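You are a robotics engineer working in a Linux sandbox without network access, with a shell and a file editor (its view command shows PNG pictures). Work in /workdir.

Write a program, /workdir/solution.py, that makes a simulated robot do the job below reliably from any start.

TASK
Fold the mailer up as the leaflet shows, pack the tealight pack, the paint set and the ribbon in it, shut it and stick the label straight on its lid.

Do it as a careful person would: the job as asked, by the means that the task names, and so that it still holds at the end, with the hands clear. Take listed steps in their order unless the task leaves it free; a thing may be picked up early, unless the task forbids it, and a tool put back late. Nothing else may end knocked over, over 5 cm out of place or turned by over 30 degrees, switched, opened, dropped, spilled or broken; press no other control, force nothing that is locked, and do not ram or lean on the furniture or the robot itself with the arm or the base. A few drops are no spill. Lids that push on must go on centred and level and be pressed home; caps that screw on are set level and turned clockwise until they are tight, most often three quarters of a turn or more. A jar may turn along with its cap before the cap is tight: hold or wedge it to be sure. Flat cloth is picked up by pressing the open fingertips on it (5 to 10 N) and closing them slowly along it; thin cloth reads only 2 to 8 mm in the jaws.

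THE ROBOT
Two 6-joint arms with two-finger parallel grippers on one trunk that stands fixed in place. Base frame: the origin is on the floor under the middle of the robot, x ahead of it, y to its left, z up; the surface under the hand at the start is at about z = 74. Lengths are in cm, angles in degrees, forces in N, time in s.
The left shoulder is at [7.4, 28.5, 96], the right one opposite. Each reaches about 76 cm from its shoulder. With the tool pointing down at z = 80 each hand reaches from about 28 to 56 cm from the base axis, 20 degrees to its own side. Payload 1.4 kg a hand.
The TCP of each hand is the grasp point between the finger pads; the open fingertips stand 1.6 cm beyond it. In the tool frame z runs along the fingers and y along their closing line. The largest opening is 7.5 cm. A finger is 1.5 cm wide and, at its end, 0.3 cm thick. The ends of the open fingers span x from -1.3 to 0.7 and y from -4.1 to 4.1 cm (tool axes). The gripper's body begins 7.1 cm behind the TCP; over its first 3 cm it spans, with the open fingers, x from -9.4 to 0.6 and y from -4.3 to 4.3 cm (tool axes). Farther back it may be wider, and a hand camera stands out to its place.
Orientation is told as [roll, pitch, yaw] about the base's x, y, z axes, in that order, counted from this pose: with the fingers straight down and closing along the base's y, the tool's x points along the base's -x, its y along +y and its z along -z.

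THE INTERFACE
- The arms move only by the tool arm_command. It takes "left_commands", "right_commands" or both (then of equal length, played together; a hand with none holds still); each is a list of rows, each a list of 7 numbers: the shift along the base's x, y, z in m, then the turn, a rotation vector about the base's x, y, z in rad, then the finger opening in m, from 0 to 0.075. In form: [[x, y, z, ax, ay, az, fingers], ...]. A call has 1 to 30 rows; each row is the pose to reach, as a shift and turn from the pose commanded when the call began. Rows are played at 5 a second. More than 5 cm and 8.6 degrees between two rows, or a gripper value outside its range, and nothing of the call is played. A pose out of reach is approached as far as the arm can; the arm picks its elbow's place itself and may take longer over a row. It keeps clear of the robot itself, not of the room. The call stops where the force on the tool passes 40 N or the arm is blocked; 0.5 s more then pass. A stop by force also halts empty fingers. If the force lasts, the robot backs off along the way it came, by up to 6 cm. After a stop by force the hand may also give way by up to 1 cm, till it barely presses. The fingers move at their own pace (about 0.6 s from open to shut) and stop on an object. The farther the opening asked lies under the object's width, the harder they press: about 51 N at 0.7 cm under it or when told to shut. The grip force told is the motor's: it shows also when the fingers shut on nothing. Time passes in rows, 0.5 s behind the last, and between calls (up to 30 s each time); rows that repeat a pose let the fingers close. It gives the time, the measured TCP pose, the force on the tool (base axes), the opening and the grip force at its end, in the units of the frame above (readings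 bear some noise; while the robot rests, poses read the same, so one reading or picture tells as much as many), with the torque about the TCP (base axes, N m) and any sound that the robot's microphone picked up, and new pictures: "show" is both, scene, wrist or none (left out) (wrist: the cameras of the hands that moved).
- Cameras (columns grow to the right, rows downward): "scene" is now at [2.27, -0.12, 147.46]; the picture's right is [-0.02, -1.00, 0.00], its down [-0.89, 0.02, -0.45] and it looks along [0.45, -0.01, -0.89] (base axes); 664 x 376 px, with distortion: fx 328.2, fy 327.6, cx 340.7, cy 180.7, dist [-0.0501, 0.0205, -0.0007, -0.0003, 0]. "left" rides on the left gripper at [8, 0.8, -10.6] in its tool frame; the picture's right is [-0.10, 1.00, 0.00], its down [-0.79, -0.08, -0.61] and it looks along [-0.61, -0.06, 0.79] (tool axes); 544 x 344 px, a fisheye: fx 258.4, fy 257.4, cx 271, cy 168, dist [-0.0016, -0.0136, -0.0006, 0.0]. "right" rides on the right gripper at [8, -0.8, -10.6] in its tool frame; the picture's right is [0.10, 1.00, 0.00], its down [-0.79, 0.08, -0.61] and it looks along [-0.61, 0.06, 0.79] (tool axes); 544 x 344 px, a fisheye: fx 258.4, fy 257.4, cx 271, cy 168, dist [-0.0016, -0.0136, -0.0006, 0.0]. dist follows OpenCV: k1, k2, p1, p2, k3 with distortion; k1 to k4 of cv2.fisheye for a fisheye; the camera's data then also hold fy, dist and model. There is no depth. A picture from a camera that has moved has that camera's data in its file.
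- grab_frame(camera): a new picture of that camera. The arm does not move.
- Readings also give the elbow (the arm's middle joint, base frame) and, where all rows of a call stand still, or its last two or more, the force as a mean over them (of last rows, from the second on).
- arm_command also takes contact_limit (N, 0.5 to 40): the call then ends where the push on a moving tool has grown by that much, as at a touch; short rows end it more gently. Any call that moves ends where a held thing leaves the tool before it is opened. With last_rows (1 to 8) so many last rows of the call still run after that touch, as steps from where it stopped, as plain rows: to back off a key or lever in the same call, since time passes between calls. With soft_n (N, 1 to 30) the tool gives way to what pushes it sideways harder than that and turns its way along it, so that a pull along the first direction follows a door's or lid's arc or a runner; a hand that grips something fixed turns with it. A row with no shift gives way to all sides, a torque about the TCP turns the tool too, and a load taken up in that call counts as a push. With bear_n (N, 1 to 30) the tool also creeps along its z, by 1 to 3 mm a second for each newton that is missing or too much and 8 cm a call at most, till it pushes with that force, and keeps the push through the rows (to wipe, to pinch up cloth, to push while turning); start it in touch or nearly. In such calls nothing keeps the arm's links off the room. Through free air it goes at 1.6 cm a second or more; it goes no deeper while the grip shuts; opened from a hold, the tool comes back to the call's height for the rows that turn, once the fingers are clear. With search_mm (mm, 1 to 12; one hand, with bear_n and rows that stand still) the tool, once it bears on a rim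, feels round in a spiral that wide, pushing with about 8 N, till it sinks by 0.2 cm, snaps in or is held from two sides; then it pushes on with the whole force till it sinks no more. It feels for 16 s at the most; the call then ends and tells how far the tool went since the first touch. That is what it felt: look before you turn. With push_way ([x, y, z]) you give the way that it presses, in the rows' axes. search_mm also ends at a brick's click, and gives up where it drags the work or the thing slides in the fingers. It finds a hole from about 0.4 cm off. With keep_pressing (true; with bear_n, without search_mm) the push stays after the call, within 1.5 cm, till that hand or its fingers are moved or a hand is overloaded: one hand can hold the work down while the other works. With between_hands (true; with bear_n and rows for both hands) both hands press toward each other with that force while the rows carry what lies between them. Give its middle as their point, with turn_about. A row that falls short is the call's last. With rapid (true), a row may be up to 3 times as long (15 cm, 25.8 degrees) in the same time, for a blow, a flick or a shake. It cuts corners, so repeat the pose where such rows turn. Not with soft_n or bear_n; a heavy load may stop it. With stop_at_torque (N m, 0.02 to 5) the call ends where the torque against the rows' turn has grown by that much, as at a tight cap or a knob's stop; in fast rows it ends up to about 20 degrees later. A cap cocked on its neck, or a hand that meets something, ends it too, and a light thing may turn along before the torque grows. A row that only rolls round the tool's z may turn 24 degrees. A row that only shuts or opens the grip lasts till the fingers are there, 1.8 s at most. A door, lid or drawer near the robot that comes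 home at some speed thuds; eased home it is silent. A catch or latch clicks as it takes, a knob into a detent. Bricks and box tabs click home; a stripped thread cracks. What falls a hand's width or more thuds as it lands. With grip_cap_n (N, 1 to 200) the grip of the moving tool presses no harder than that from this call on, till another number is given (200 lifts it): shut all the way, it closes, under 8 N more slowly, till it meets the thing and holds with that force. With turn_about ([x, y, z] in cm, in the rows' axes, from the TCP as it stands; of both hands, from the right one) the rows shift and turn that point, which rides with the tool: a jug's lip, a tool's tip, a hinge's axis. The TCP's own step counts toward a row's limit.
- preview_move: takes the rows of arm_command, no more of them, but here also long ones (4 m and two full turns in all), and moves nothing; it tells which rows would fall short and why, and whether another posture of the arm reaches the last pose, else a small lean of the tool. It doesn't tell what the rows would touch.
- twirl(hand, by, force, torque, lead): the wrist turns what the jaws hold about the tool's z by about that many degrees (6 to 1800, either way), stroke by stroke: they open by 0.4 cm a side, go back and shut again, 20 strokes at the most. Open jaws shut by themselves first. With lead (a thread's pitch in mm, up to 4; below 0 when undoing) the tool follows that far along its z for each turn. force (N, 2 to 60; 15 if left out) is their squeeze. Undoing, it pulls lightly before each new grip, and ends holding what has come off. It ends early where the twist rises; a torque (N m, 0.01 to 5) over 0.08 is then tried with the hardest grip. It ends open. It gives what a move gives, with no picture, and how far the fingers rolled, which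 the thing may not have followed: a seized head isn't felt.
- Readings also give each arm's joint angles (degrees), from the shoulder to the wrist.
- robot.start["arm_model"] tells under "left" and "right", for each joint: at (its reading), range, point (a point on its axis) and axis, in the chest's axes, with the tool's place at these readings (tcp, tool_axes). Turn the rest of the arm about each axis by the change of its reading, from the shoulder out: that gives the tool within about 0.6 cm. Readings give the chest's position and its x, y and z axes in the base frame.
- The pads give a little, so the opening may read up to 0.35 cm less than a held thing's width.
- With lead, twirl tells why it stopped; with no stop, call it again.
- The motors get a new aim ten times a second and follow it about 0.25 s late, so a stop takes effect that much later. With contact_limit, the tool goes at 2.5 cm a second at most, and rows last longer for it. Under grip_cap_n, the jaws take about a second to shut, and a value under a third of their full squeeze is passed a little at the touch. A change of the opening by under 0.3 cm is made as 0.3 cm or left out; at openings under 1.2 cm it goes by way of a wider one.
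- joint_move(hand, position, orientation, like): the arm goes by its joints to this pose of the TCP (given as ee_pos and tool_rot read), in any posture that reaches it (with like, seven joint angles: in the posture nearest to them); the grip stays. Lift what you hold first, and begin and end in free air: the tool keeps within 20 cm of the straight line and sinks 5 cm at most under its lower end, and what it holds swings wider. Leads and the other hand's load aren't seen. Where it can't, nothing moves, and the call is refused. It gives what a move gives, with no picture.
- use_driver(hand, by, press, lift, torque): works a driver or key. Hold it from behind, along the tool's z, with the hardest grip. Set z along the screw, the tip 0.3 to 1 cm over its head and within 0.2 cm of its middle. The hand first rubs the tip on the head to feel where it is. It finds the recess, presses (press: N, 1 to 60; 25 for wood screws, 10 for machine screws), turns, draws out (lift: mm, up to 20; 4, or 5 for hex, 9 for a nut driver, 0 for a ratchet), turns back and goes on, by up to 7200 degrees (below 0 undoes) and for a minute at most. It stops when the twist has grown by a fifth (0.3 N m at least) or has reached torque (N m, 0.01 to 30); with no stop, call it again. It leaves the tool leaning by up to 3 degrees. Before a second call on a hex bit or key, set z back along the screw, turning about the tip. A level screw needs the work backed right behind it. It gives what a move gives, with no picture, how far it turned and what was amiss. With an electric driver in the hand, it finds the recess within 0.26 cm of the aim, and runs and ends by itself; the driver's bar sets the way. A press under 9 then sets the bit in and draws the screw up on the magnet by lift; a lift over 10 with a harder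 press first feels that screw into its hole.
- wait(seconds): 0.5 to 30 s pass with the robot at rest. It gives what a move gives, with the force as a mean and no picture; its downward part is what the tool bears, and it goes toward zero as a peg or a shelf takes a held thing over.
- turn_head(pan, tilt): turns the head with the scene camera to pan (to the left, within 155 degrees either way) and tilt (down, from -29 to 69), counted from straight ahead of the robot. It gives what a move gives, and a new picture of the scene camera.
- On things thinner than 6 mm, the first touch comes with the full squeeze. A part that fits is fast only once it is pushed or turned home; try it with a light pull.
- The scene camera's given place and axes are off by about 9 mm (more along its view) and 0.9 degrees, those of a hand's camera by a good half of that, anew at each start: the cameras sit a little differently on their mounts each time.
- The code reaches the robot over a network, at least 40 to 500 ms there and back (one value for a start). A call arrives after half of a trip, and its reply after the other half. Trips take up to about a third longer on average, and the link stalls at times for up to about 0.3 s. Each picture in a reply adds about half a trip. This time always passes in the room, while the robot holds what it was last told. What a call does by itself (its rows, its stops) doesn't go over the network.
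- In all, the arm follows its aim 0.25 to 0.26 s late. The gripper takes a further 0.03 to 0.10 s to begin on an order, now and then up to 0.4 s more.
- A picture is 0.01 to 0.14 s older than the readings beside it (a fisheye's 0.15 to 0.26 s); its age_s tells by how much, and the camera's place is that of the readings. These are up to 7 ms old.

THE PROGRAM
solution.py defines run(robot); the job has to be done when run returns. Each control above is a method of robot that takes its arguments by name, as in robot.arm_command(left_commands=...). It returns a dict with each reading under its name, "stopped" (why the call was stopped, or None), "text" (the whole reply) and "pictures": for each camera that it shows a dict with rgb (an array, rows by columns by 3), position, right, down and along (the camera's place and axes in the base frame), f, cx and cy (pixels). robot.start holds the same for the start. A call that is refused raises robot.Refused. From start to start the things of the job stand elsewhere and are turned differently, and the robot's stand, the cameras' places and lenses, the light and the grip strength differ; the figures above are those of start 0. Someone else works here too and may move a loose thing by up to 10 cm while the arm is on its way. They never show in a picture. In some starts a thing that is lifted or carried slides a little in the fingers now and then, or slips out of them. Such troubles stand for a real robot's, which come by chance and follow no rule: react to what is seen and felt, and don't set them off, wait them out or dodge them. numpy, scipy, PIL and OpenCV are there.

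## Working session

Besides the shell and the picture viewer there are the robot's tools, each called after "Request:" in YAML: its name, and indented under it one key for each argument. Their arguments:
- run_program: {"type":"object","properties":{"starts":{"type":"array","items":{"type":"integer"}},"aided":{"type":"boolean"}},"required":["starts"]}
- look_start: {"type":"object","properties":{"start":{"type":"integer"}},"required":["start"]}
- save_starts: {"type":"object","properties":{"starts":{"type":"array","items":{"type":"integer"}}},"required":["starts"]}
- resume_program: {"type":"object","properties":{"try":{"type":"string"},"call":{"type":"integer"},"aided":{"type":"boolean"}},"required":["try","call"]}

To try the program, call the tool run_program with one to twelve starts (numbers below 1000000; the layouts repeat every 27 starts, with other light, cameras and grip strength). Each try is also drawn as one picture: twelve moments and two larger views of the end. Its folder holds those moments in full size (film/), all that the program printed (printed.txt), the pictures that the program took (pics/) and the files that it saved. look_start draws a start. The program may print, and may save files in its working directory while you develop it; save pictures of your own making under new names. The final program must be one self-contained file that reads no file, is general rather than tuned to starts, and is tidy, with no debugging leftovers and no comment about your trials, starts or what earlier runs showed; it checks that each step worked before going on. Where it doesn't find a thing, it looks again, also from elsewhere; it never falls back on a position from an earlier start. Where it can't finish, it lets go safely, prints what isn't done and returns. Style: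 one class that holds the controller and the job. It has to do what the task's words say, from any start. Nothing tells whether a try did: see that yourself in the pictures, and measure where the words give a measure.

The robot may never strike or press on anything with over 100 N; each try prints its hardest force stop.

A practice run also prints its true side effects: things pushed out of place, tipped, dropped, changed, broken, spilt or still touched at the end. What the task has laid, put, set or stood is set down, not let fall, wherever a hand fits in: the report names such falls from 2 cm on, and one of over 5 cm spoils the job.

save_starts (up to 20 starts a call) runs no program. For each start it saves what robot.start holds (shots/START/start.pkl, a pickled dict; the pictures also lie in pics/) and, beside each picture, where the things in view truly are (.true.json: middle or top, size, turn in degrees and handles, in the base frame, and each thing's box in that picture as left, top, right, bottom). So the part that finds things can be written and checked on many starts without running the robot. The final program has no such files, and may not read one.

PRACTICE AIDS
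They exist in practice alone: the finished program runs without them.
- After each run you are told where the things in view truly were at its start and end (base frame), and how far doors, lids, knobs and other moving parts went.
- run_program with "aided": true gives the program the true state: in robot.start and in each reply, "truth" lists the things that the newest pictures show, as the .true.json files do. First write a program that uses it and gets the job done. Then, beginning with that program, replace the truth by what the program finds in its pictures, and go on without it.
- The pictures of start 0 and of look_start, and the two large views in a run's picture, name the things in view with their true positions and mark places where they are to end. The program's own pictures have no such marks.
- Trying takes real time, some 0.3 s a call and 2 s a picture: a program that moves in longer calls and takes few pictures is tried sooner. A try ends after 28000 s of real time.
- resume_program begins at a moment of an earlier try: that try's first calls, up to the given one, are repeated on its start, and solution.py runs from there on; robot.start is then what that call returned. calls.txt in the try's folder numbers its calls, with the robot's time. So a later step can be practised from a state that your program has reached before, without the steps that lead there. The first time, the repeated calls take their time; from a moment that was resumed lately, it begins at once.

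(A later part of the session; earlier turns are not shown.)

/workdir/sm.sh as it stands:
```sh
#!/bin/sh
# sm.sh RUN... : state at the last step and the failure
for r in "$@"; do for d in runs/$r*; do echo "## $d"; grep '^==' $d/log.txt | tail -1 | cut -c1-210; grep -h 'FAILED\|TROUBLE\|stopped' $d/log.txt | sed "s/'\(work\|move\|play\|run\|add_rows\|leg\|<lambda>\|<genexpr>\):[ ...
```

Request:
run_program:
  starts: [24,22,25,7,10,13]
  aided: true

```text
start 24: the program ran to its end; ended at 607 s after 590 calls; force stops 15, the hardest at 82 N; side effects: none; picture: runs/106_start24/film.png
truly, at the start (base frame, cm): mailer middle [36.1, 16.5, 74.1], turned -82.0 degrees; tealight pack middle [39.1, -14.9, 75.9], turned -171.0 degrees; mailer inside top [36.5, 16.6, 74.3], turned -82.0 degrees; paint set middle [40.1, -23.8, 75.9], turned -178.0 degrees; ribbon middle [41.1, -32.7, 75.8], turned -174.0 degrees; label middle [44.5, 46.0, 81.5], turned -90.0 degrees; mailer front wall middle [27.4, 15.3, 74.1], turned to 0.0 degrees (shut 90.0, open 0.0); mailer back wall middle [44.8, 17.8, 74.1], turned to -0.0 degrees (shut 90.0, open 0.0); mailer left outer wall middle [34.3, 29.4, 74.1], turned to -0.0 degrees (shut 90.0, open 0.0); mailer right outer wall middle [38.0, 3.6, 74.1], turned to -0.0 degrees (shut 90.0, open 0.0); mailer left front ear middle [25.8, 27.2, 74.1], turned to -0.0 degrees (shut 90.0, open 0.0); mailer right front ear middle [29.2, 3.4, 74.1], turned to -0.0 degrees (shut 90.0, open 0.0); mailer left back ear middle [43.0, 29.6, 74.1], turned to 0.0 degrees (shut 90.0, open 0.0); mailer right back ear middle [46.4, 5.9, 74.1], turned to 0.0 degrees (shut 90.0, open 0.0); mailer left wall top middle [33.8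, 32.8, 74.1], turned to 0.0 degrees (shut 90.0, open 0.0); mailer right wall top middle [38.5, 0.2, 74.1], turned to 0.0 degrees (shut 90.0, open 0.0)
truly, at the end (base frame, cm): mailer middle [43.7, 16.6, 74.2], turned -88.0 degrees; tealight pack middle [38.9, -15.3, 75.9], turned -170.0 degrees; mailer inside top [44.1, 16.6, 74.3], turned -88.0 degrees; paint set middle [39.9, -24.3, 75.9], turned -177.0 degrees; ribbon middle [41.0, -33.2, 75.8], turned -173.0 degrees; label middle [44.5, 46.0, 81.5], turned -90.0 degrees; mailer left front ear middle [35.9, 28.3, 76.7], turned to -0.4 degrees (shut 90.0, open 0.0); mailer left inner wall middle [42.9, 36.5, 74.3], turned to 0.9 degrees (shut 90.0, open 0.0); mailer left wall top middle [43.0, 33.1, 74.2], turned to 0.4 degrees (shut 90.0, open 0.0); label feeder middle [49.5, 46.0, 77.7], turned -90.0 degrees; mailer left outer wall middle [43.2, 29.6, 74.2], turned to 0.1 degrees (shut 90.0, open 0.0); project board middle [39.9, -24.3, 74.4], turned -173.0 degrees; mailer left lid wing middle [53.7, 28.0, 84.9], turned to 1.2 degrees (shut 90.0, open 0.0); mailer left back ear middle [50.1, 28.8, 76.9], turned to -1.2 degrees (shut 90.0, open 0.0); mailer front wall middle [36.3, 16.3, 76.8], turned to 57.4 degrees (shut 90.0, open 0.0); mailer lid middle [54.2, 17.0, 84.9], turned to -0.8 degrees (shut 90.0, open 0.0)
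truly, parts that move: mailer front wall turns from 90 (shut) to 0 (open) degrees: 0 at the start, 0 to 117.1 on the way, 57.4 at the end; mailer back wall turns from 90 (shut) to 0 (open) degrees: -0 at the start, -1.2 to 135.9 on the way, 64.6 at the end; mailer left outer wall turns from 90 (shut) to 0 (open) degrees: -0 at the start, -0.1 to 2.7 on the way, 0.1 at the end; mailer right outer wall turns from 90 (shut) to 0 (open) degrees: -0 at the start, -2.4 to 1.3 on the way, -0 at the end; mailer left front ear turns from 90 (shut) to 0 (open) degrees: -0 at the start, -0.5 to 0.1 on the way, -0.4 at the end; mailer right front ear turns from 90 (shut) to 0 (open) degrees: -0 at the start, -0 to 58.8 on the way, 27.3 at the end; mailer left back ear turns from 90 (shut) to 0 (open) degrees: 0 at the start, -1.3 to 1.4 on the way, -1.2 at the end; mailer right back ear turns from 90 (shut) to 0 (open) degrees: 0 at the start, -2 to 1.4 on the way, -1.2 at the end
Trying to raise the front wall: a move was cut short: stopped in row 4 (left hand): the force on the tool passed its limit at 45 N (the readings are from after the stop); the commanded pose is now the measured one.
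Trying to raise the front wall: a move was cut short: stopped in row 2 (left hand): the force on the tool passed its limit at 50 N (the readings are from after the stop); the commanded pose is now the measured one.
Trying to raise the back wall: a move was cut short: stopped in row 3 (left hand): the force on the tool passed its limit at 48 N (the readings are from after the stop); the commanded pose is now the measured one.
Trying to raise the back wall: a move was cut short: stopped in row 3 (left hand): the force on the tool passed its limit at 58 N (the readings are from after the stop); the commanded pose is now the measured one.
Trying to raise the back wall: the right hand can't reach [65.  9. 79.].

start 22: the program ran to its end; ended at 647 s after 527 calls; force stops 0; side effects: none; picture: runs/106_start22/film.png
truly, at the start (base frame, cm): mailer middle [35.7, -5.8, 74.1], turned -96.0 degrees; tealight pack middle [65.2, -32.5, 75.9], turned 87.0 degrees; mailer inside top [36.1, -5.8, 74.3], turned -96.0 degrees; paint set middle [56.2, -31.5, 75.9], turned 80.0 degrees; ribbon middle [47.3, -30.5, 75.8], turned 84.0 degrees; label middle [44.5, 36.0, 81.5], turned -90.0 degrees; mailer left front ear middle [28.2, 7.0, 74.1], turned to -0.0 degrees (shut 90.0, open 0.0); mailer front wall middle [27.0, -4.9, 74.1], turned to 0.0 degrees (shut 90.0, open 0.0); mailer left outer wall middle [37.0, 7.2, 74.1], turned to -0.0 degrees (shut 90.0, open 0.0); mailer left wall top middle [37.3, 10.7, 74.1], turned to 0.0 degrees (shut 90.0, open 0.0); mailer left inner wall middle [37.6, 14.1, 74.1], turned to 0.0 degrees (shut 90.0, open 0.0); mailer left back ear middle [45.5, 5.3, 74.1], turned to 0.0 degrees (shut 90.0, open 0.0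); mailer right front ear middle [25.9, -16.9, 74.1], turned to -0.0 degrees (shut 90.0, open 0.0); mailer back wall middle [44.5, -6.6, 74.1], turned to -0.0 degrees (shut 90.0, open 0.0); mailer right outer wall middle [34.5, -18.7, 74.1], turned to -0.0 degrees (shut 90.0, open 0.0); mailer right wall top middle [34.1, -22.2, 74.1], turned to 0.0 degrees (shut 90.0, open 0.0)
truly, at the end (base frame, cm): mailer middle [39.9, 0.4, 74.1], turned -90.0 degrees; tealight pack middle [60.5, -32.2, 75.9], turned 82.0 degrees; mailer inside top [40.3, 0.4, 74.3], turned -90.0 degrees; paint set middle [56.2, -31.5, 75.9], turned 80.0 degrees; ribbon middle [47.3, -30.5, 75.8], turned 84.0 degrees; label middle [44.5, 36.0, 81.5], turned -90.0 degrees; label feeder middle [49.5, 36.0, 77.7], turned -90.0 degrees; project board middle [56.2, -31.5, 74.4], turned 84.0 degrees; mailer left lid wing middle [47.0, 11.4, 85.8], turned to 1.3 degrees (shut 90.0, open 0.0); mailer right lid wing middle [47.3, -10.7, 85.8], turned to -3.4 degrees (shut 90.0, open 0.0); mailer left wall top middle [39.9, 9.9, 80.4], turned to 90.6 degrees (shut 90.0, open 0.0); mailer right wall top middle [39.9, -9.2, 80.5], turned to 90.3 degrees (shut 90.0, open 0.0); mailer left front ear middle [36.7, 9.9, 77.2], turned to 89.5 degrees (shut 90.0, open 0.0); mailer right front ear middle [36.7, -9.2, 77.2], turned to 89.5 degrees (shut 90.0, open 0.0); mailer left outer wall middle [39.9, 10.2, 77.3], turned to 89.6 degrees (shut 90.0, open 0.0); mailer right outer wall middle [39.9, -9.5, 77.3], turned to 89.6 degrees (shut 90.0, open 0.0)
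truly, parts that move: mailer left front ear turns from 90 (shut) to 0 (open) degrees: -0 at the start, -0.4 to 172 on the way, 89.5 at the end; mailer front wall turns from 90 (shut) to 0 (open) degrees: 0 at the start, 0 to 118.1 on the way, 89 at the end; mailer left outer wall turns from 90 (shut) to 0 (open) degrees: -0 at the start, -0 to 90.4 on the way, 89.6 at the end; mailer left wall top turns from 90 (shut) to 0 (open) degrees: 0 at the start, 0 to 97.7 on the way, 90.6 at the end; mailer left inner wall turns from 90 (shut) to 0 (open) degrees: 0 at the start, 0 to 104.5 on the way, 88.8 at the end; mailer left back ear turns from 90 (shut) to 0 (open) degrees: 0 at the start, -41.4 to 171.9 on the way, 89.5 at the end; mailer right front ear turns from 90 (shut) to 0 (open) degrees: -0 at the start, -6.3 to 171.5 on the way, 89.5 at the end; mailer back wall turns from 90 (shut) to 0 (open) degrees: -0 at the start, -1 to 162.4 on the way, 89.2 at the end
Trying to pack the tealight pack: the tealight pack was not found.
Trying to pack the tealight pack: the tealight pack was not found.
Trying to pack the tealight pack: the tealight pack was not found.

start 25: the program ran to its end; ended at 1069 s after 838 calls; force stops 0; side effects: none; picture: runs/106_start25/film.png
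truly, at the start (base frame, cm): mailer middle [32.3, 7.5, 74.1], turned -101.0 degrees; tealight pack middle [51.6, -28.2, 75.9], turned 91.0 degrees; mailer inside top [32.6, 7.4, 74.3], turned -101.0 degrees; paint set middle [42.7, -27.9, 75.9], turned 84.0 degrees; ribbon middle [33.7, -27.6, 75.8], turned 88.0 degrees; label middle [39.5, 41.0, 81.5], turned -90.0 degrees; mailer front wall middle [23.6, 9.1, 74.1], turned to 0.0 degrees (shut 90.0, open 0.0); mailer back wall middle [40.9, 5.8, 74.1], turned to -0.0 degrees (shut 90.0, open 0.0); mailer left outer wall middle [34.7, 20.2, 74.1], turned to -0.0 degrees (shut 90.0, open 0.0); mailer right outer wall middle [29.8, -5.3, 74.1], turned to -0.0 degrees (shut 90.0, open 0.0); mailer left front ear middle [26.0, 20.9, 74.1], turned to -0.0 degrees (shut 90.0, open 0.0); mailer left back ear middle [43.0, 17.6, 74.1], turned to 0.0 degrees (shut 90.0, open 0.0); mailer right front ear middle [21.5, -2.7, 74.1], turned to -0.0 degrees (shut 90.0, open 0.0); mailer right back ear middle [38.5, -5.9, 74.1], turned to 0.0 degrees (shut 90.0, open 0.0); mailer left wall top middle [35.3, 23.7, 74.1], turned to 0.0 degrees (shut 90.0, open 0.0); mailer right wall top middle [29.2, -8.7, 74.1], turned to 0.0 degrees (shut 90.0, open 0.0)
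truly, at the end (base frame, cm): mailer middle [38.2, -1.7, 74.1], turned -89.0 degrees; mailer inside top [38.6, -1.6, 74.3], turned -89.0 degrees; label middle [37.9, -1.8, 80.4], turned -90.0 degrees; label feeder middle [44.5, 41.0, 77.7], turned -90.0 degrees; project board middle [42.7, -27.9, 74.4], turned 88.0 degrees; yellow t-shirt middle [56.7, -52.9, 77.4], its own corners (two of the hem, then the upper outer ends) [[66.4, -49.7, 74.3], [57.1, -49.4, 74.1], [49.8, -45.7, 74.4], [60.1, -62.4, 74.1]], the middle of its top edge [47.2, -57.0, 75.1], 23% lying open; mailer right wall top middle [38.3, -11.2, 80.5], turned to 88.9 degrees (shut 90.0, open 0.0); mailer right outer wall middle [38.3, -11.5, 77.3], turned to 89.6 degrees (shut 90.0, open 0.0); mailer right inner wall middle [38.3, -10.8, 77.4], turned to 90.5 degrees (shut 90.0, open 0.0); mailer left wall top middle [38.1, 7.9, 80.4], turned to 90.6 degrees (shut 90.0, open 0.0); mailer left outer wall middle [38.1, 8.2, 77.3], turned to 89.6 degrees (shut 90.0, open 0.0); mailer left inner wall middle [38.1, 7.5, 77.3], turned to 88.7 degrees (shut 90.0, open 0.0); mailer lid middle [38.3, -1.7, 80.2], turned to 91.2 degrees (shut 90.0, open 0.0); mailer front wall middle [32.5, -1.7, 77.3], turned to 89.2 degrees (shut 90.0, open 0.0)
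truly, parts that move: mailer front wall turns from 90 (shut) to 0 (open) degrees: 0 at the start, 0 to 117.8 on the way, 89.2 at the end; mailer back wall turns from 90 (shut) to 0 (open) degrees: -0 at the start, -0.3 to 161.6 on the way, 91.2 at the end; mailer left outer wall turns from 90 (shut) to 0 (open) degrees: -0 at the start, -0 to 90.4 on the way, 89.6 at the end; mailer right outer wall turns from 90 (shut) to 0 (open) degrees: -0 at the start, -0 to 90.4 on the way, 89.6 at the end; mailer left front ear turns from 90 (shut) to 0 (open) degrees: -0 at the start, -0.1 to 171.6 on the way, 89.5 at the end; mailer left back ear turns from 90 (shut) to 0 (open) degrees: 0 at the start, -38 to 171.5 on the way, 89.5 at the end; mailer right front ear turns from 90 (shut) to 0 (open) degrees: -0 at the start, -0 to 169.3 on the way, 89.5 at the end; mailer right back ear turns from 90 (shut) to 0 (open) degrees: 0 at the start, -74.7 to 149 on the way, 89.5 at the end

start 7: the program ran to its end; ended at 1035 s after 897 calls; force stops 0; side effects: none; picture: runs/106_start7/film.png
truly, at the start (base frame, cm): mailer middle [33.3, -5.3, 74.1], turned -104.0 degrees; tealight pack middle [56.0, -35.9, 75.9], turned 107.0 degrees; mailer inside top [33.7, -5.4, 74.3], turned -104.0 degrees; paint set middle [47.3, -38.0, 75.9], turned 100.0 degrees; ribbon middle [38.6, -40.1, 75.8], turned 104.0 degrees; label middle [39.5, 31.0, 81.5], turned -90.0 degrees; mailer front wall middle [24.8, -3.3, 74.1], turned to 0.0 degrees (shut 90.0, open 0.0); mailer left front ear middle [27.7, 8.4, 74.1], turned to -0.0 degrees (shut 90.0, open 0.0); mailer left outer wall middle [36.4, 7.3, 74.1], turned to -0.0 degrees (shut 90.0, open 0.0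); mailer left wall top middle [37.2, 10.7, 74.1], turned to 0.0 degrees (shut 90.0, open 0.0); mailer left inner wall middle [38.0, 14.0, 74.1], turned to 0.0 degrees (shut 90.0, open 0.0); mailer back wall middle [41.9, -7.4, 74.1], turned to -0.0 degrees (shut 90.0, open 0.0); mailer left back ear middle [44.6, 4.3, 74.1], turned to 0.0 degrees (shut 90.0, open 0.0); mailer right front ear middle [22.1, -15.0, 74.1], turned to -0.0 degrees (shut 90.0, open 0.0); mailer right outer wall middle [30.3, -18.0, 74.1], turned to -0.0 degrees (shut 90.0, open 0.0); mailer right wall top middle [29.4, -21.4, 74.1], turned to 0.0 degrees (shut 90.0, open 0.0)
truly, at the end (base frame, cm): mailer middle [28.9, -6.9, 74.1], turned -96.0 degrees; tealight pack middle [30.7, -1.1, 75.3], turned 175.0 degrees; mailer inside top [29.3, -7.0, 74.3], turned -96.0 degrees; paint set middle [28.3, -12.3, 75.3], turned 171.0 degrees; ribbon middle [28.8, -6.9, 75.2], turned 114.0 degrees; label middle [39.5, 31.0, 81.5], turned -90.0 degrees; label feeder middle [44.5, 31.0, 77.7], turned -90.0 degrees; project board middle [47.3, -38.0, 74.4], turned 104.0 degrees; mailer right wall top middle [27.8, -16.4, 80.5], turned to 88.0 degrees (shut 90.0, open 0.0); mailer right lid wing middle [27.6, -15.5, 81.7], turned to 91.2 degrees (shut 90.0, open 0.0); mailer right outer wall middle [27.8, -16.7, 77.3], turned to 89.6 degrees (shut 90.0, open 0.0); mailer right back ear middle [30.9, -16.7, 77.1], turned to 89.5 degrees (shut 90.0, open 0.0); mailer right inner wall middle [27.9, -16.0, 77.4], turned to 91.3 degrees (shut 90.0, open 0.0); mailer right front ear middle [24.7, -16.0, 77.1], turned to 89.5 degrees (shut 90.0, open 0.0); mailer lid middle [29.9, -7.0, 83.6], turned to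 53.7 degrees (shut 90.0, open 0.0); mailer tuck flap middle [23.0, -6.3, 85.4], turned to 64.0 degrees (shut 90.0, open 0.0)
truly, parts that move: mailer front wall turns from 90 (shut) to 0 (open) degrees: 0 at the start, 0 to 120 on the way, 90.9 at the end; mailer left front ear turns from 90 (shut) to 0 (open) degrees: -0 at the start, -0.3 to 170.1 on the way, 89.5 at the end; mailer left outer wall turns from 90 (shut) to 0 (open) degrees: -0 at the start, -0 to 90.4 on the way, 89.6 at the end; mailer left wall top turns from 90 (shut) to 0 (open) degrees: 0 at the start, 0 to 97.8 on the way, 91.4 at the end; mailer left inner wall turns from 90 (shut) to 0 (open) degrees: 0 at the start, 0 to 109.4 on the way, 87.9 at the end; mailer back wall turns from 90 (shut) to 0 (open) degrees: -0 at the start, -0.2 to 162.2 on the way, 91.2 at the end; mailer left back ear turns from 90 (shut) to 0 (open) degrees: 0 at the start, -40.6 to 171.8 on the way, 89.5 at the end; mailer right front ear turns from 90 (shut) to 0 (open) degrees: -0 at the start, -0 to 172 on the way, 89.5 at the end
Trying to shut the lid: the lid doesn't stay shut.
Trying to shut the lid: the lid doesn't stay shut.
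Trying to shut the lid: the lid doesn't stay shut.

start 10: the program ran to its end; ended at 955 s after 1102 calls; force stops 0; side effects: none; picture: runs/106_start10/film.png
truly, at the start (base frame, cm): mailer middle [34.2, -3.4, 74.1], turned -89.0 degrees; tealight pack middle [47.0, -41.6, 75.9], turned 89.0 degrees; mailer inside top [34.6, -3.4, 74.3], turned -89.0 degrees; paint set middle [38.0, -40.9, 75.9], turned 82.0 degrees; ribbon middle [29.0, -40.2, 75.8], turned 86.0 degrees; label middle [39.3, 32.1, 81.5], turned -88.0 degrees; mailer front wall middle [25.4, -3.6, 74.1], turned to 0.0 degrees (shut 90.0, open 0.0); mailer left front ear middle [25.2, 8.4, 74.1], turned to -0.0 degrees (shut 90.0, open 0.0); project board middle [38.0, -40.9, 74.4], turned 86.0 degrees; mailer left outer wall middle [33.9, 9.6, 74.1], turned to -0.0 degrees (shut 90.0, open 0.0); mailer right inner wall middle [34.7, -23.3, 74.1], turned to 0.0 degrees (shut 90.0, open 0.0); mailer left wall top middle [33.8, 13.1, 74.1], turned to 0.0 degrees (shut 90.0, open 0.0); mailer right wall top middle [34.6, -19.9, 74.1], turned to 0.0 degrees (shut 90.0, open 0.0); mailer left inner wall middle [33.7, 16.5, 74.1], turned to 0.0 degrees (shut 90.0, open 0.0); mailer back wall middle [43.0, -3.2, 74.1], turned to -0.0 degrees (shut 90.0, open 0.0); mailer left back ear middle [42.6, 8.8, 74.1], turned to 0.0 degrees (shut 90.0, open 0.0)
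truly, at the end (base frame, cm): mailer middle [40.0, -6.4, 74.1], turned -91.0 degrees; tealight pack middle [40.6, -0.5, 75.3], turned -178.0 degrees; mailer inside top [40.4, -6.4, 74.3], turned -91.0 degrees; paint set middle [40.3, -11.6, 75.3], turned 177.0 degrees; ribbon middle [28.1, -37.4, 75.8], turned 112.0 degrees; label middle [39.3, 32.1, 81.5], turned -88.0 degrees; project board middle [38.0, -40.9, 74.4], turned 86.0 degrees; label feeder middle [44.3, 32.2, 77.7], turned -88.0 degrees; mailer right lid wing middle [47.0, -17.6, 85.8], turned to -2.7 degrees (shut 90.0, open 0.0); mailer right wall top middle [39.8, -15.9, 80.5], turned to 89.1 degrees (shut 90.0, open 0.0); mailer right front ear middle [36.6, -15.9, 77.2], turned to 89.5 degrees (shut 90.0, open 0.0); mailer right outer wall middle [39.8, -16.3, 77.3], turned to 89.6 degrees (shut 90.0, open 0.0); mailer right inner wall middle [39.8, -15.6, 77.4], turned to 90.2 degrees (shut 90.0, open 0.0); mailer right back ear middle [43.0, -16.0, 77.2], turned to 89.5 degrees (shut 90.0, open 0.0); yellow t-shirt middle [56.7, -62.9, 77.4], its own corners (two of the hem, then the upper outer ends) [[66.4, -59.7, 74.3], [57.1, -59.4, 74.1], [49.8, -55.7, 74.4], [60.1, -72.5, 74.1]], the middle of its top edge [47.2, -67.0, 75.1], 23% lying open; mailer tuck flap middle [49.2, -6.6, 93.8], turned to 1.2 degrees (shut 90.0, open 0.0)
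truly, parts that move: mailer front wall turns from 90 (shut) to 0 (open) degrees: 0 at the start, 0 to 117.3 on the way, 89.3 at the end; mailer left front ear turns from 90 (shut) to 0 (open) degrees: -0 at the start, -0.4 to 170 on the way, 89.5 at the end; mailer left outer wall turns from 90 (shut) to 0 (open) degrees: -0 at the start, -0 to 90.4 on the way, 89.6 at the end; mailer right inner wall turns from 90 (shut) to 0 (open) degrees: 0 at the start, 0 to 110.8 on the way, 90.2 at the end; mailer left wall top turns from 90 (shut) to 0 (open) degrees: 0 at the start, 0 to 98.3 on the way, 92.1 at the end; mailer right wall top turns from 90 (shut) to 0 (open) degrees: 0 at the start, 0 to 98.1 on the way, 89.1 at the end; mailer left inner wall turns from 90 (shut) to 0 (open) degrees: 0 at the start, 0 to 106.6 on the way, 87.3 at the end; mailer back wall turns from 90 (shut) to 0 (open) degrees: -0 at the start, -0.2 to 162.3 on the way, 89.2 at the end
Trying to raise the front wall: the front wall's edge can't be lifted.
Trying to pack the ribbon: the ribbon didn't get into the mailer.
Trying to pack the ribbon: the ribbon didn't get into the mailer.
Trying to pack the ribbon: the ribbon didn't get into the mailer.

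start 13: the program ran to its end; ended at 404 s after 338 calls; force stops 0; side effects: none; picture: runs/106_start13/film.png
truly, at the start (base frame, cm): mailer middle [46.1, -4.3, 74.1], turned -62.0 degrees; tealight pack middle [59.0, -33.1, 75.9], turned -121.0 degrees; mailer inside top [46.4, -4.1, 74.3], turned -62.0 degrees; paint set middle [66.4, -38.2, 75.9], turned -128.0 degrees; ribbon middle [73.8, -43.3, 75.8], turned -125.0 degrees; label middle [54.5, 36.0, 81.5], turned -90.0 degrees; mailer left front ear middle [32.8, 2.2, 74.1], turned to -0.0 degrees (shut 90.0, open 0.0); mailer left wall top middle [38.3, 10.2, 74.1], turned to 0.0 degrees (shut 90.0, open 0.0); mailer left inner wall middle [36.6, 13.3, 74.1], turned to 0.0 degrees (shut 90.0, open 0.0); mailer left outer wall middle [39.9, 7.2, 74.1], turned to -0.0 degrees (shut 90.0, open 0.0); mailer left back ear middle [48.0, 10.4, 74.1], turned to 0.0 degrees (shut 90.0, open 0.0); mailer front wall middle [38.3, -8.4, 74.1], turned to 0.0 degrees (shut 90.0, open 0.0); mailer back wall middle [53.8, -0.1, 74.1], turned to -0.0 degrees (shut 90.0, open 0.0); mailer left lid wing middle [56.3, 13.7, 74.1], turned to 0.0 degrees (shut 90.0, open 0.0); mailer lid middle [61.4, 4.0, 74.1], turned to -0.0 degrees (shut 90.0, open 0.0); mailer right front ear middle [44.1, -19.0, 74.1], turned to -0.0 degrees (shut 90.0, open 0.0)
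truly, at the end (base frame, cm): mailer middle [40.1, -0.7, 74.2], turned -95.0 degrees; tealight pack middle [59.0, -33.1, 75.9], turned -121.0 degrees; mailer inside top [40.5, -0.7, 74.3], turned -95.0 degrees; paint set middle [66.4, -38.2, 75.9], turned -128.0 degrees; ribbon middle [73.8, -43.3, 75.8], turned -125.0 degrees; label middle [54.5, 36.0, 81.5], turned -90.0 degrees; mailer right inner wall middle [38.5, -20.5, 74.3], turned to 1.1 degrees (shut 90.0, open 0.0); mailer left inner wall middle [41.8, 19.1, 74.3], turned to 1.0 degrees (shut 90.0, open 0.0); mailer right wall top middle [38.8, -17.1, 74.2], turned to 1.0 degrees (shut 90.0, open 0.0); label feeder middle [59.5, 36.0, 77.7], turned -90.0 degrees; mailer right front ear middle [33.1, -12.1, 77.1], turned to 5.4 degrees (shut 90.0, open 0.0); mailer left front ear middle [34.8, 11.8, 77.1], turned to -1.4 degrees (shut 90.0, open 0.0); mailer left wall top middle [41.5, 15.7, 74.2], turned to 0.9 degrees (shut 90.0, open 0.0); mailer right outer wall middle [39.1, -13.7, 74.2], turned to -0.0 degrees (shut 90.0, open 0.0); mailer left outer wall middle [41.2, 12.2, 74.2], turned to -0.0 degrees (shut 90.0, open 0.0); mailer right back ear middle [47.8, -13.4, 74.2], turned to 1.1 degrees (shut 90.0, open 0.0)
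truly, parts that move: mailer left front ear turns from 90 (shut) to 0 (open) degrees: -0 at the start, -4.4 to -0 on the way, -1.4 at the end; mailer left wall top turns from 90 (shut) to 0 (open) degrees: 0 at the start, 0 to 14.9 on the way, 0.9 at the end; mailer left inner wall turns from 90 (shut) to 0 (open) degrees: 0 at the start, 0 to 7.6 on the way, 1 at the end; mailer left outer wall turns from 90 (shut) to 0 (open) degrees: -0 at the start, -0.7 to 2.5 on the way, -0 at the end; mailer left back ear turns from 90 (shut) to 0 (open) degrees: 0 at the start, 0 to 1.4 on the way, 1.1 at the end; mailer front wall turns from 90 (shut) to 0 (open) degrees: 0 at the start, 0 to 138.4 on the way, 77 at the end; mailer back wall turns from 90 (shut) to 0 (open) degrees: -0 at the start, -1.4 to 10.1 on the way, 0 at the end; mailer left lid wing turns from 90 (shut) to 0 (open) degrees: 0 at the start, 0 to 0 on the way, 0 at the end
Trying to raise the back wall: the mailer doesn't look as it should.
Trying to raise the back wall: the front wall can't be held.
Trying to raise the back wall: the front wall can't be held.
```

```bash
cd /workdir; ./sm.sh 106
```

```text
## runs/106_start10
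== rib call 623 t=678 cpu=28 [39.64 -6.04 -0.22] ri=90 rt=89 li=87 ro=90 rfe=90 lt=92 rbe=90 lbe=90 lo=90 B=89 lfe=90 L=-14 F=89 rw=-3
TROUBLE ['fold_front:1056'] RuntimeError("the front wall's edge can't be lifted")
TROUBLE ['pack:1370'] RuntimeError("the ribbon didn't get into the mailer")
TROUBLE ['pack:1370'] RuntimeError("the ribbon didn't get into the mailer")
TROUBLE ['pack:1370'] RuntimeError("the ribbon didn't get into the mailer")
FAILED rib
## runs/106_start13
== back call 164 t=206 cpu=13 [39.13  0.3   1.53] rfe=60 F=93
TROUBLE ['fold_back:1098', 'locate:587'] RuntimeError("the mailer doesn't look as it should")
TROUBLE ['fold_back:1077', 'hold_front:1031'] RuntimeError("the front wall can't be held")
TROUBLE ['fold_back:1077', 'hold_front:1031'] RuntimeError("the front wall can't be held")
FAILED back
## runs/106_start22
== tea call 358 t=476 cpu=20 [39.45 -0.13 -1.02] ri=89 rt=92 ro=90 rfe=90 rbe=90 li=89 rw=-3 lt=91 lbe=90 lo=90 B=91 L=-14 lfe=90 F=88
TROUBLE ['pack:1371', 'pick:1296', 'seek:758'] RuntimeError('the tealight pack was not found')
TROUBLE ['pack:1371', 'pick:1296', 'seek:758'] RuntimeError('the tealight pack was not found')
TROUBLE ['pack:1371', 'pick:1296', 'seek:758'] RuntimeError('the tealight pack was not found')
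FAILED tea
## runs/106_start24
== back call 322 t=347 cpu=19 [42.09 13.82 -0.83] F=93 rfe=59
[108] lift_front_edge:971  F=26 | d[0.4,-0.0,-1] L[-7.0,3.6,3.3]F[0,1,14]g7.4/0 stopped in row 2 (left hand): the force on the tool passed its limit at 40 N (the readings
[116] bend_front:1001  F=20 | d[1.7,-0.5,2] L[-8.0,3.8,2.6]F[0,0,-1]g5.3/0 PV1:left : row 12 (row 12: joint 3 at its end (1 is at the shoul stopped in row 17 (left hand): the force on the tool passed its limit at 40 N (the reading
[149] bend_front:1009   | d[0.9,-0.7,-1] L[-5.1,4.1,5.1]F[0,-2,4]g0.2/54 stopped in row 4 (left hand): the force on the tool passed its limit at 42 N (the readings stopped in row 4 (left hand): the force on the tool passed its limit at 45 N (the readings
TROUBLE ['fold_front:1050', 'bend_front:1009', 'carry:988', ] RuntimeError('a move was cut short: stopped in row 4 (left hand): the force on the tool passed its limit at 45 N (the readings are from after the stop); the commanded pose is now the measured one')
[156] let_go:1635  F=47 | d[1.2,-0.7,-2] L[-7.3,4.2,2.2]F[0,1,10]g2.7/4 stopped in row 2 (left hand): the force on the tool passed its limit at 56 N (the readings
[160] let_go:1639  F=51 | d[0.4,-0.2,-2] L[-7.8,9.0,11.6]F[0,0,0]g2.6/0 stopped in row 3 (left hand): the held thing left the tool; the commanded pose is now the 
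[182] bend_front:1001   | d[0.4,-0.1,-0] L[-11.6,4.5,1.9]F[-1,0,3]g5.4/0 stopped in row 16 (left hand): the force on the tool passed its limit at 57 N (the reading stopped in row 2 (left hand): the force on the tool passed its limit at 50 N (the readings
TROUBLE ['fold_front:1050', 'bend_front:1001', ] RuntimeError('a move was cut short: stopped in row 2 (left hand): the force on the tool passed its limit at 50 N (the readings are from after the stop); the commanded pose is now the measured one')
[187] let_go:1627   | d[0.5,-0.1,-0] L[-12.1,4.5,1.5]F[-12,10,37]g5.4/0 R[-2.4,-33.8,17.1]F[0,0,0]g0.0/41 stopped in row 3 (left hand): the force on the tool passed its limit at 47 N (the readings
[189] let_go:1635  F=59 | d[1.4,-0.3,-1] L[-10.9,4.4,2.4]F[-3,2,8]g7.4/0 stopped in row 2 (left hand): the force on the tool passed its limit at 62 N (the readings
[366] fold_back:1086  B=131 F=60 L=0 | d[-1.0,-0.7,-4] L[-7.7,5.7,2.6]F[-5,2,8]g0.2/53 R[1.0,-5.1,5.1]F[2,1,2]g0.0/41 stopped in row 8 (left hand): the force on the tool passed its limit at 53 N (the readings stopped in row 3 (left hand): the force on the tool
TROUBLE ['fold_back:1086', ] RuntimeError('a move was cut short: stopped in row 3 (left hand): the force on the tool passed its limit at 48 N (the readings are from after the stop); the commanded pose is now the measured one')
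[405] hold_front:1024   | d[1.1,-0.2,-2] L[-9.3,5.9,1.0]F[0,0,0]g0.0/40 PV3:left : row 2 (row 2:  the robot's body stopped in row 5 (left hand): the force on the tool passed its limit at 77 N (the readings
[473] fold_back:1086  F=63 B=124 L=0 | d[-1.7,-0.4,-4] L[-8.0,5.6,2.2]F[-6,4,9]g0.2/54 R[1.6,-5.2,4.7]F[2,1,0]g0.0/41 stopped in row 7 (left hand): the force on the tool passed its limit at 48 N (the readings stopped in row 3 (left hand): the force on the tool
TROUBLE ['fold_back:1086', ] RuntimeError('a move was cut short: stopped in row 3 (left hand): the force on the tool passed its limit at 58 N (the readings are from after the stop); the commanded pose is now the measured one')
[514] hold_front:1024   | d[0.5,-0.1,-1] L[-9.1,5.7,1.2]F[0,0,-1]g0.0/41 PV4:left : row 1 (row 1:  the robot's body stopped in row 4 (left hand): the force on the tool passed its limit at 82 N (the readings
TROUBLE ['fold_back:1082', 'straight:244'] RuntimeError("the right hand can't reach [65.  9. 79.]")
FAILED back
## runs/106_start25
== end call 838 t=1068 cpu=36 [37.66 -1.86  0.41] li=89 lt=91 lfe=90 lo=90 lbe=90 ri=90 rt=89 B=91 F=89 lw=94 L=91 T=88 ro=90 rbe=90 rfe=90 rw=93
## runs/106_start7
== shut call 747 t=865 cpu=33 [40.11 -6.82 -1.15] ri=91 rt=88 ro=90 rbe=90 rw=92 rfe=90 li=88 lbe=90 lo=90 lt=91 lw=95 B=90 L=4 lfe=90 F=90 T=79
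TROUBLE ['shut_lid:1495'] RuntimeError("the lid doesn't stay shut")
TROUBLE ['shut_lid:1495'] RuntimeError("the lid doesn't stay shut")
TROUBLE ['shut_lid:1495'] RuntimeError("the lid doesn't stay shut")
FAILED shut
```

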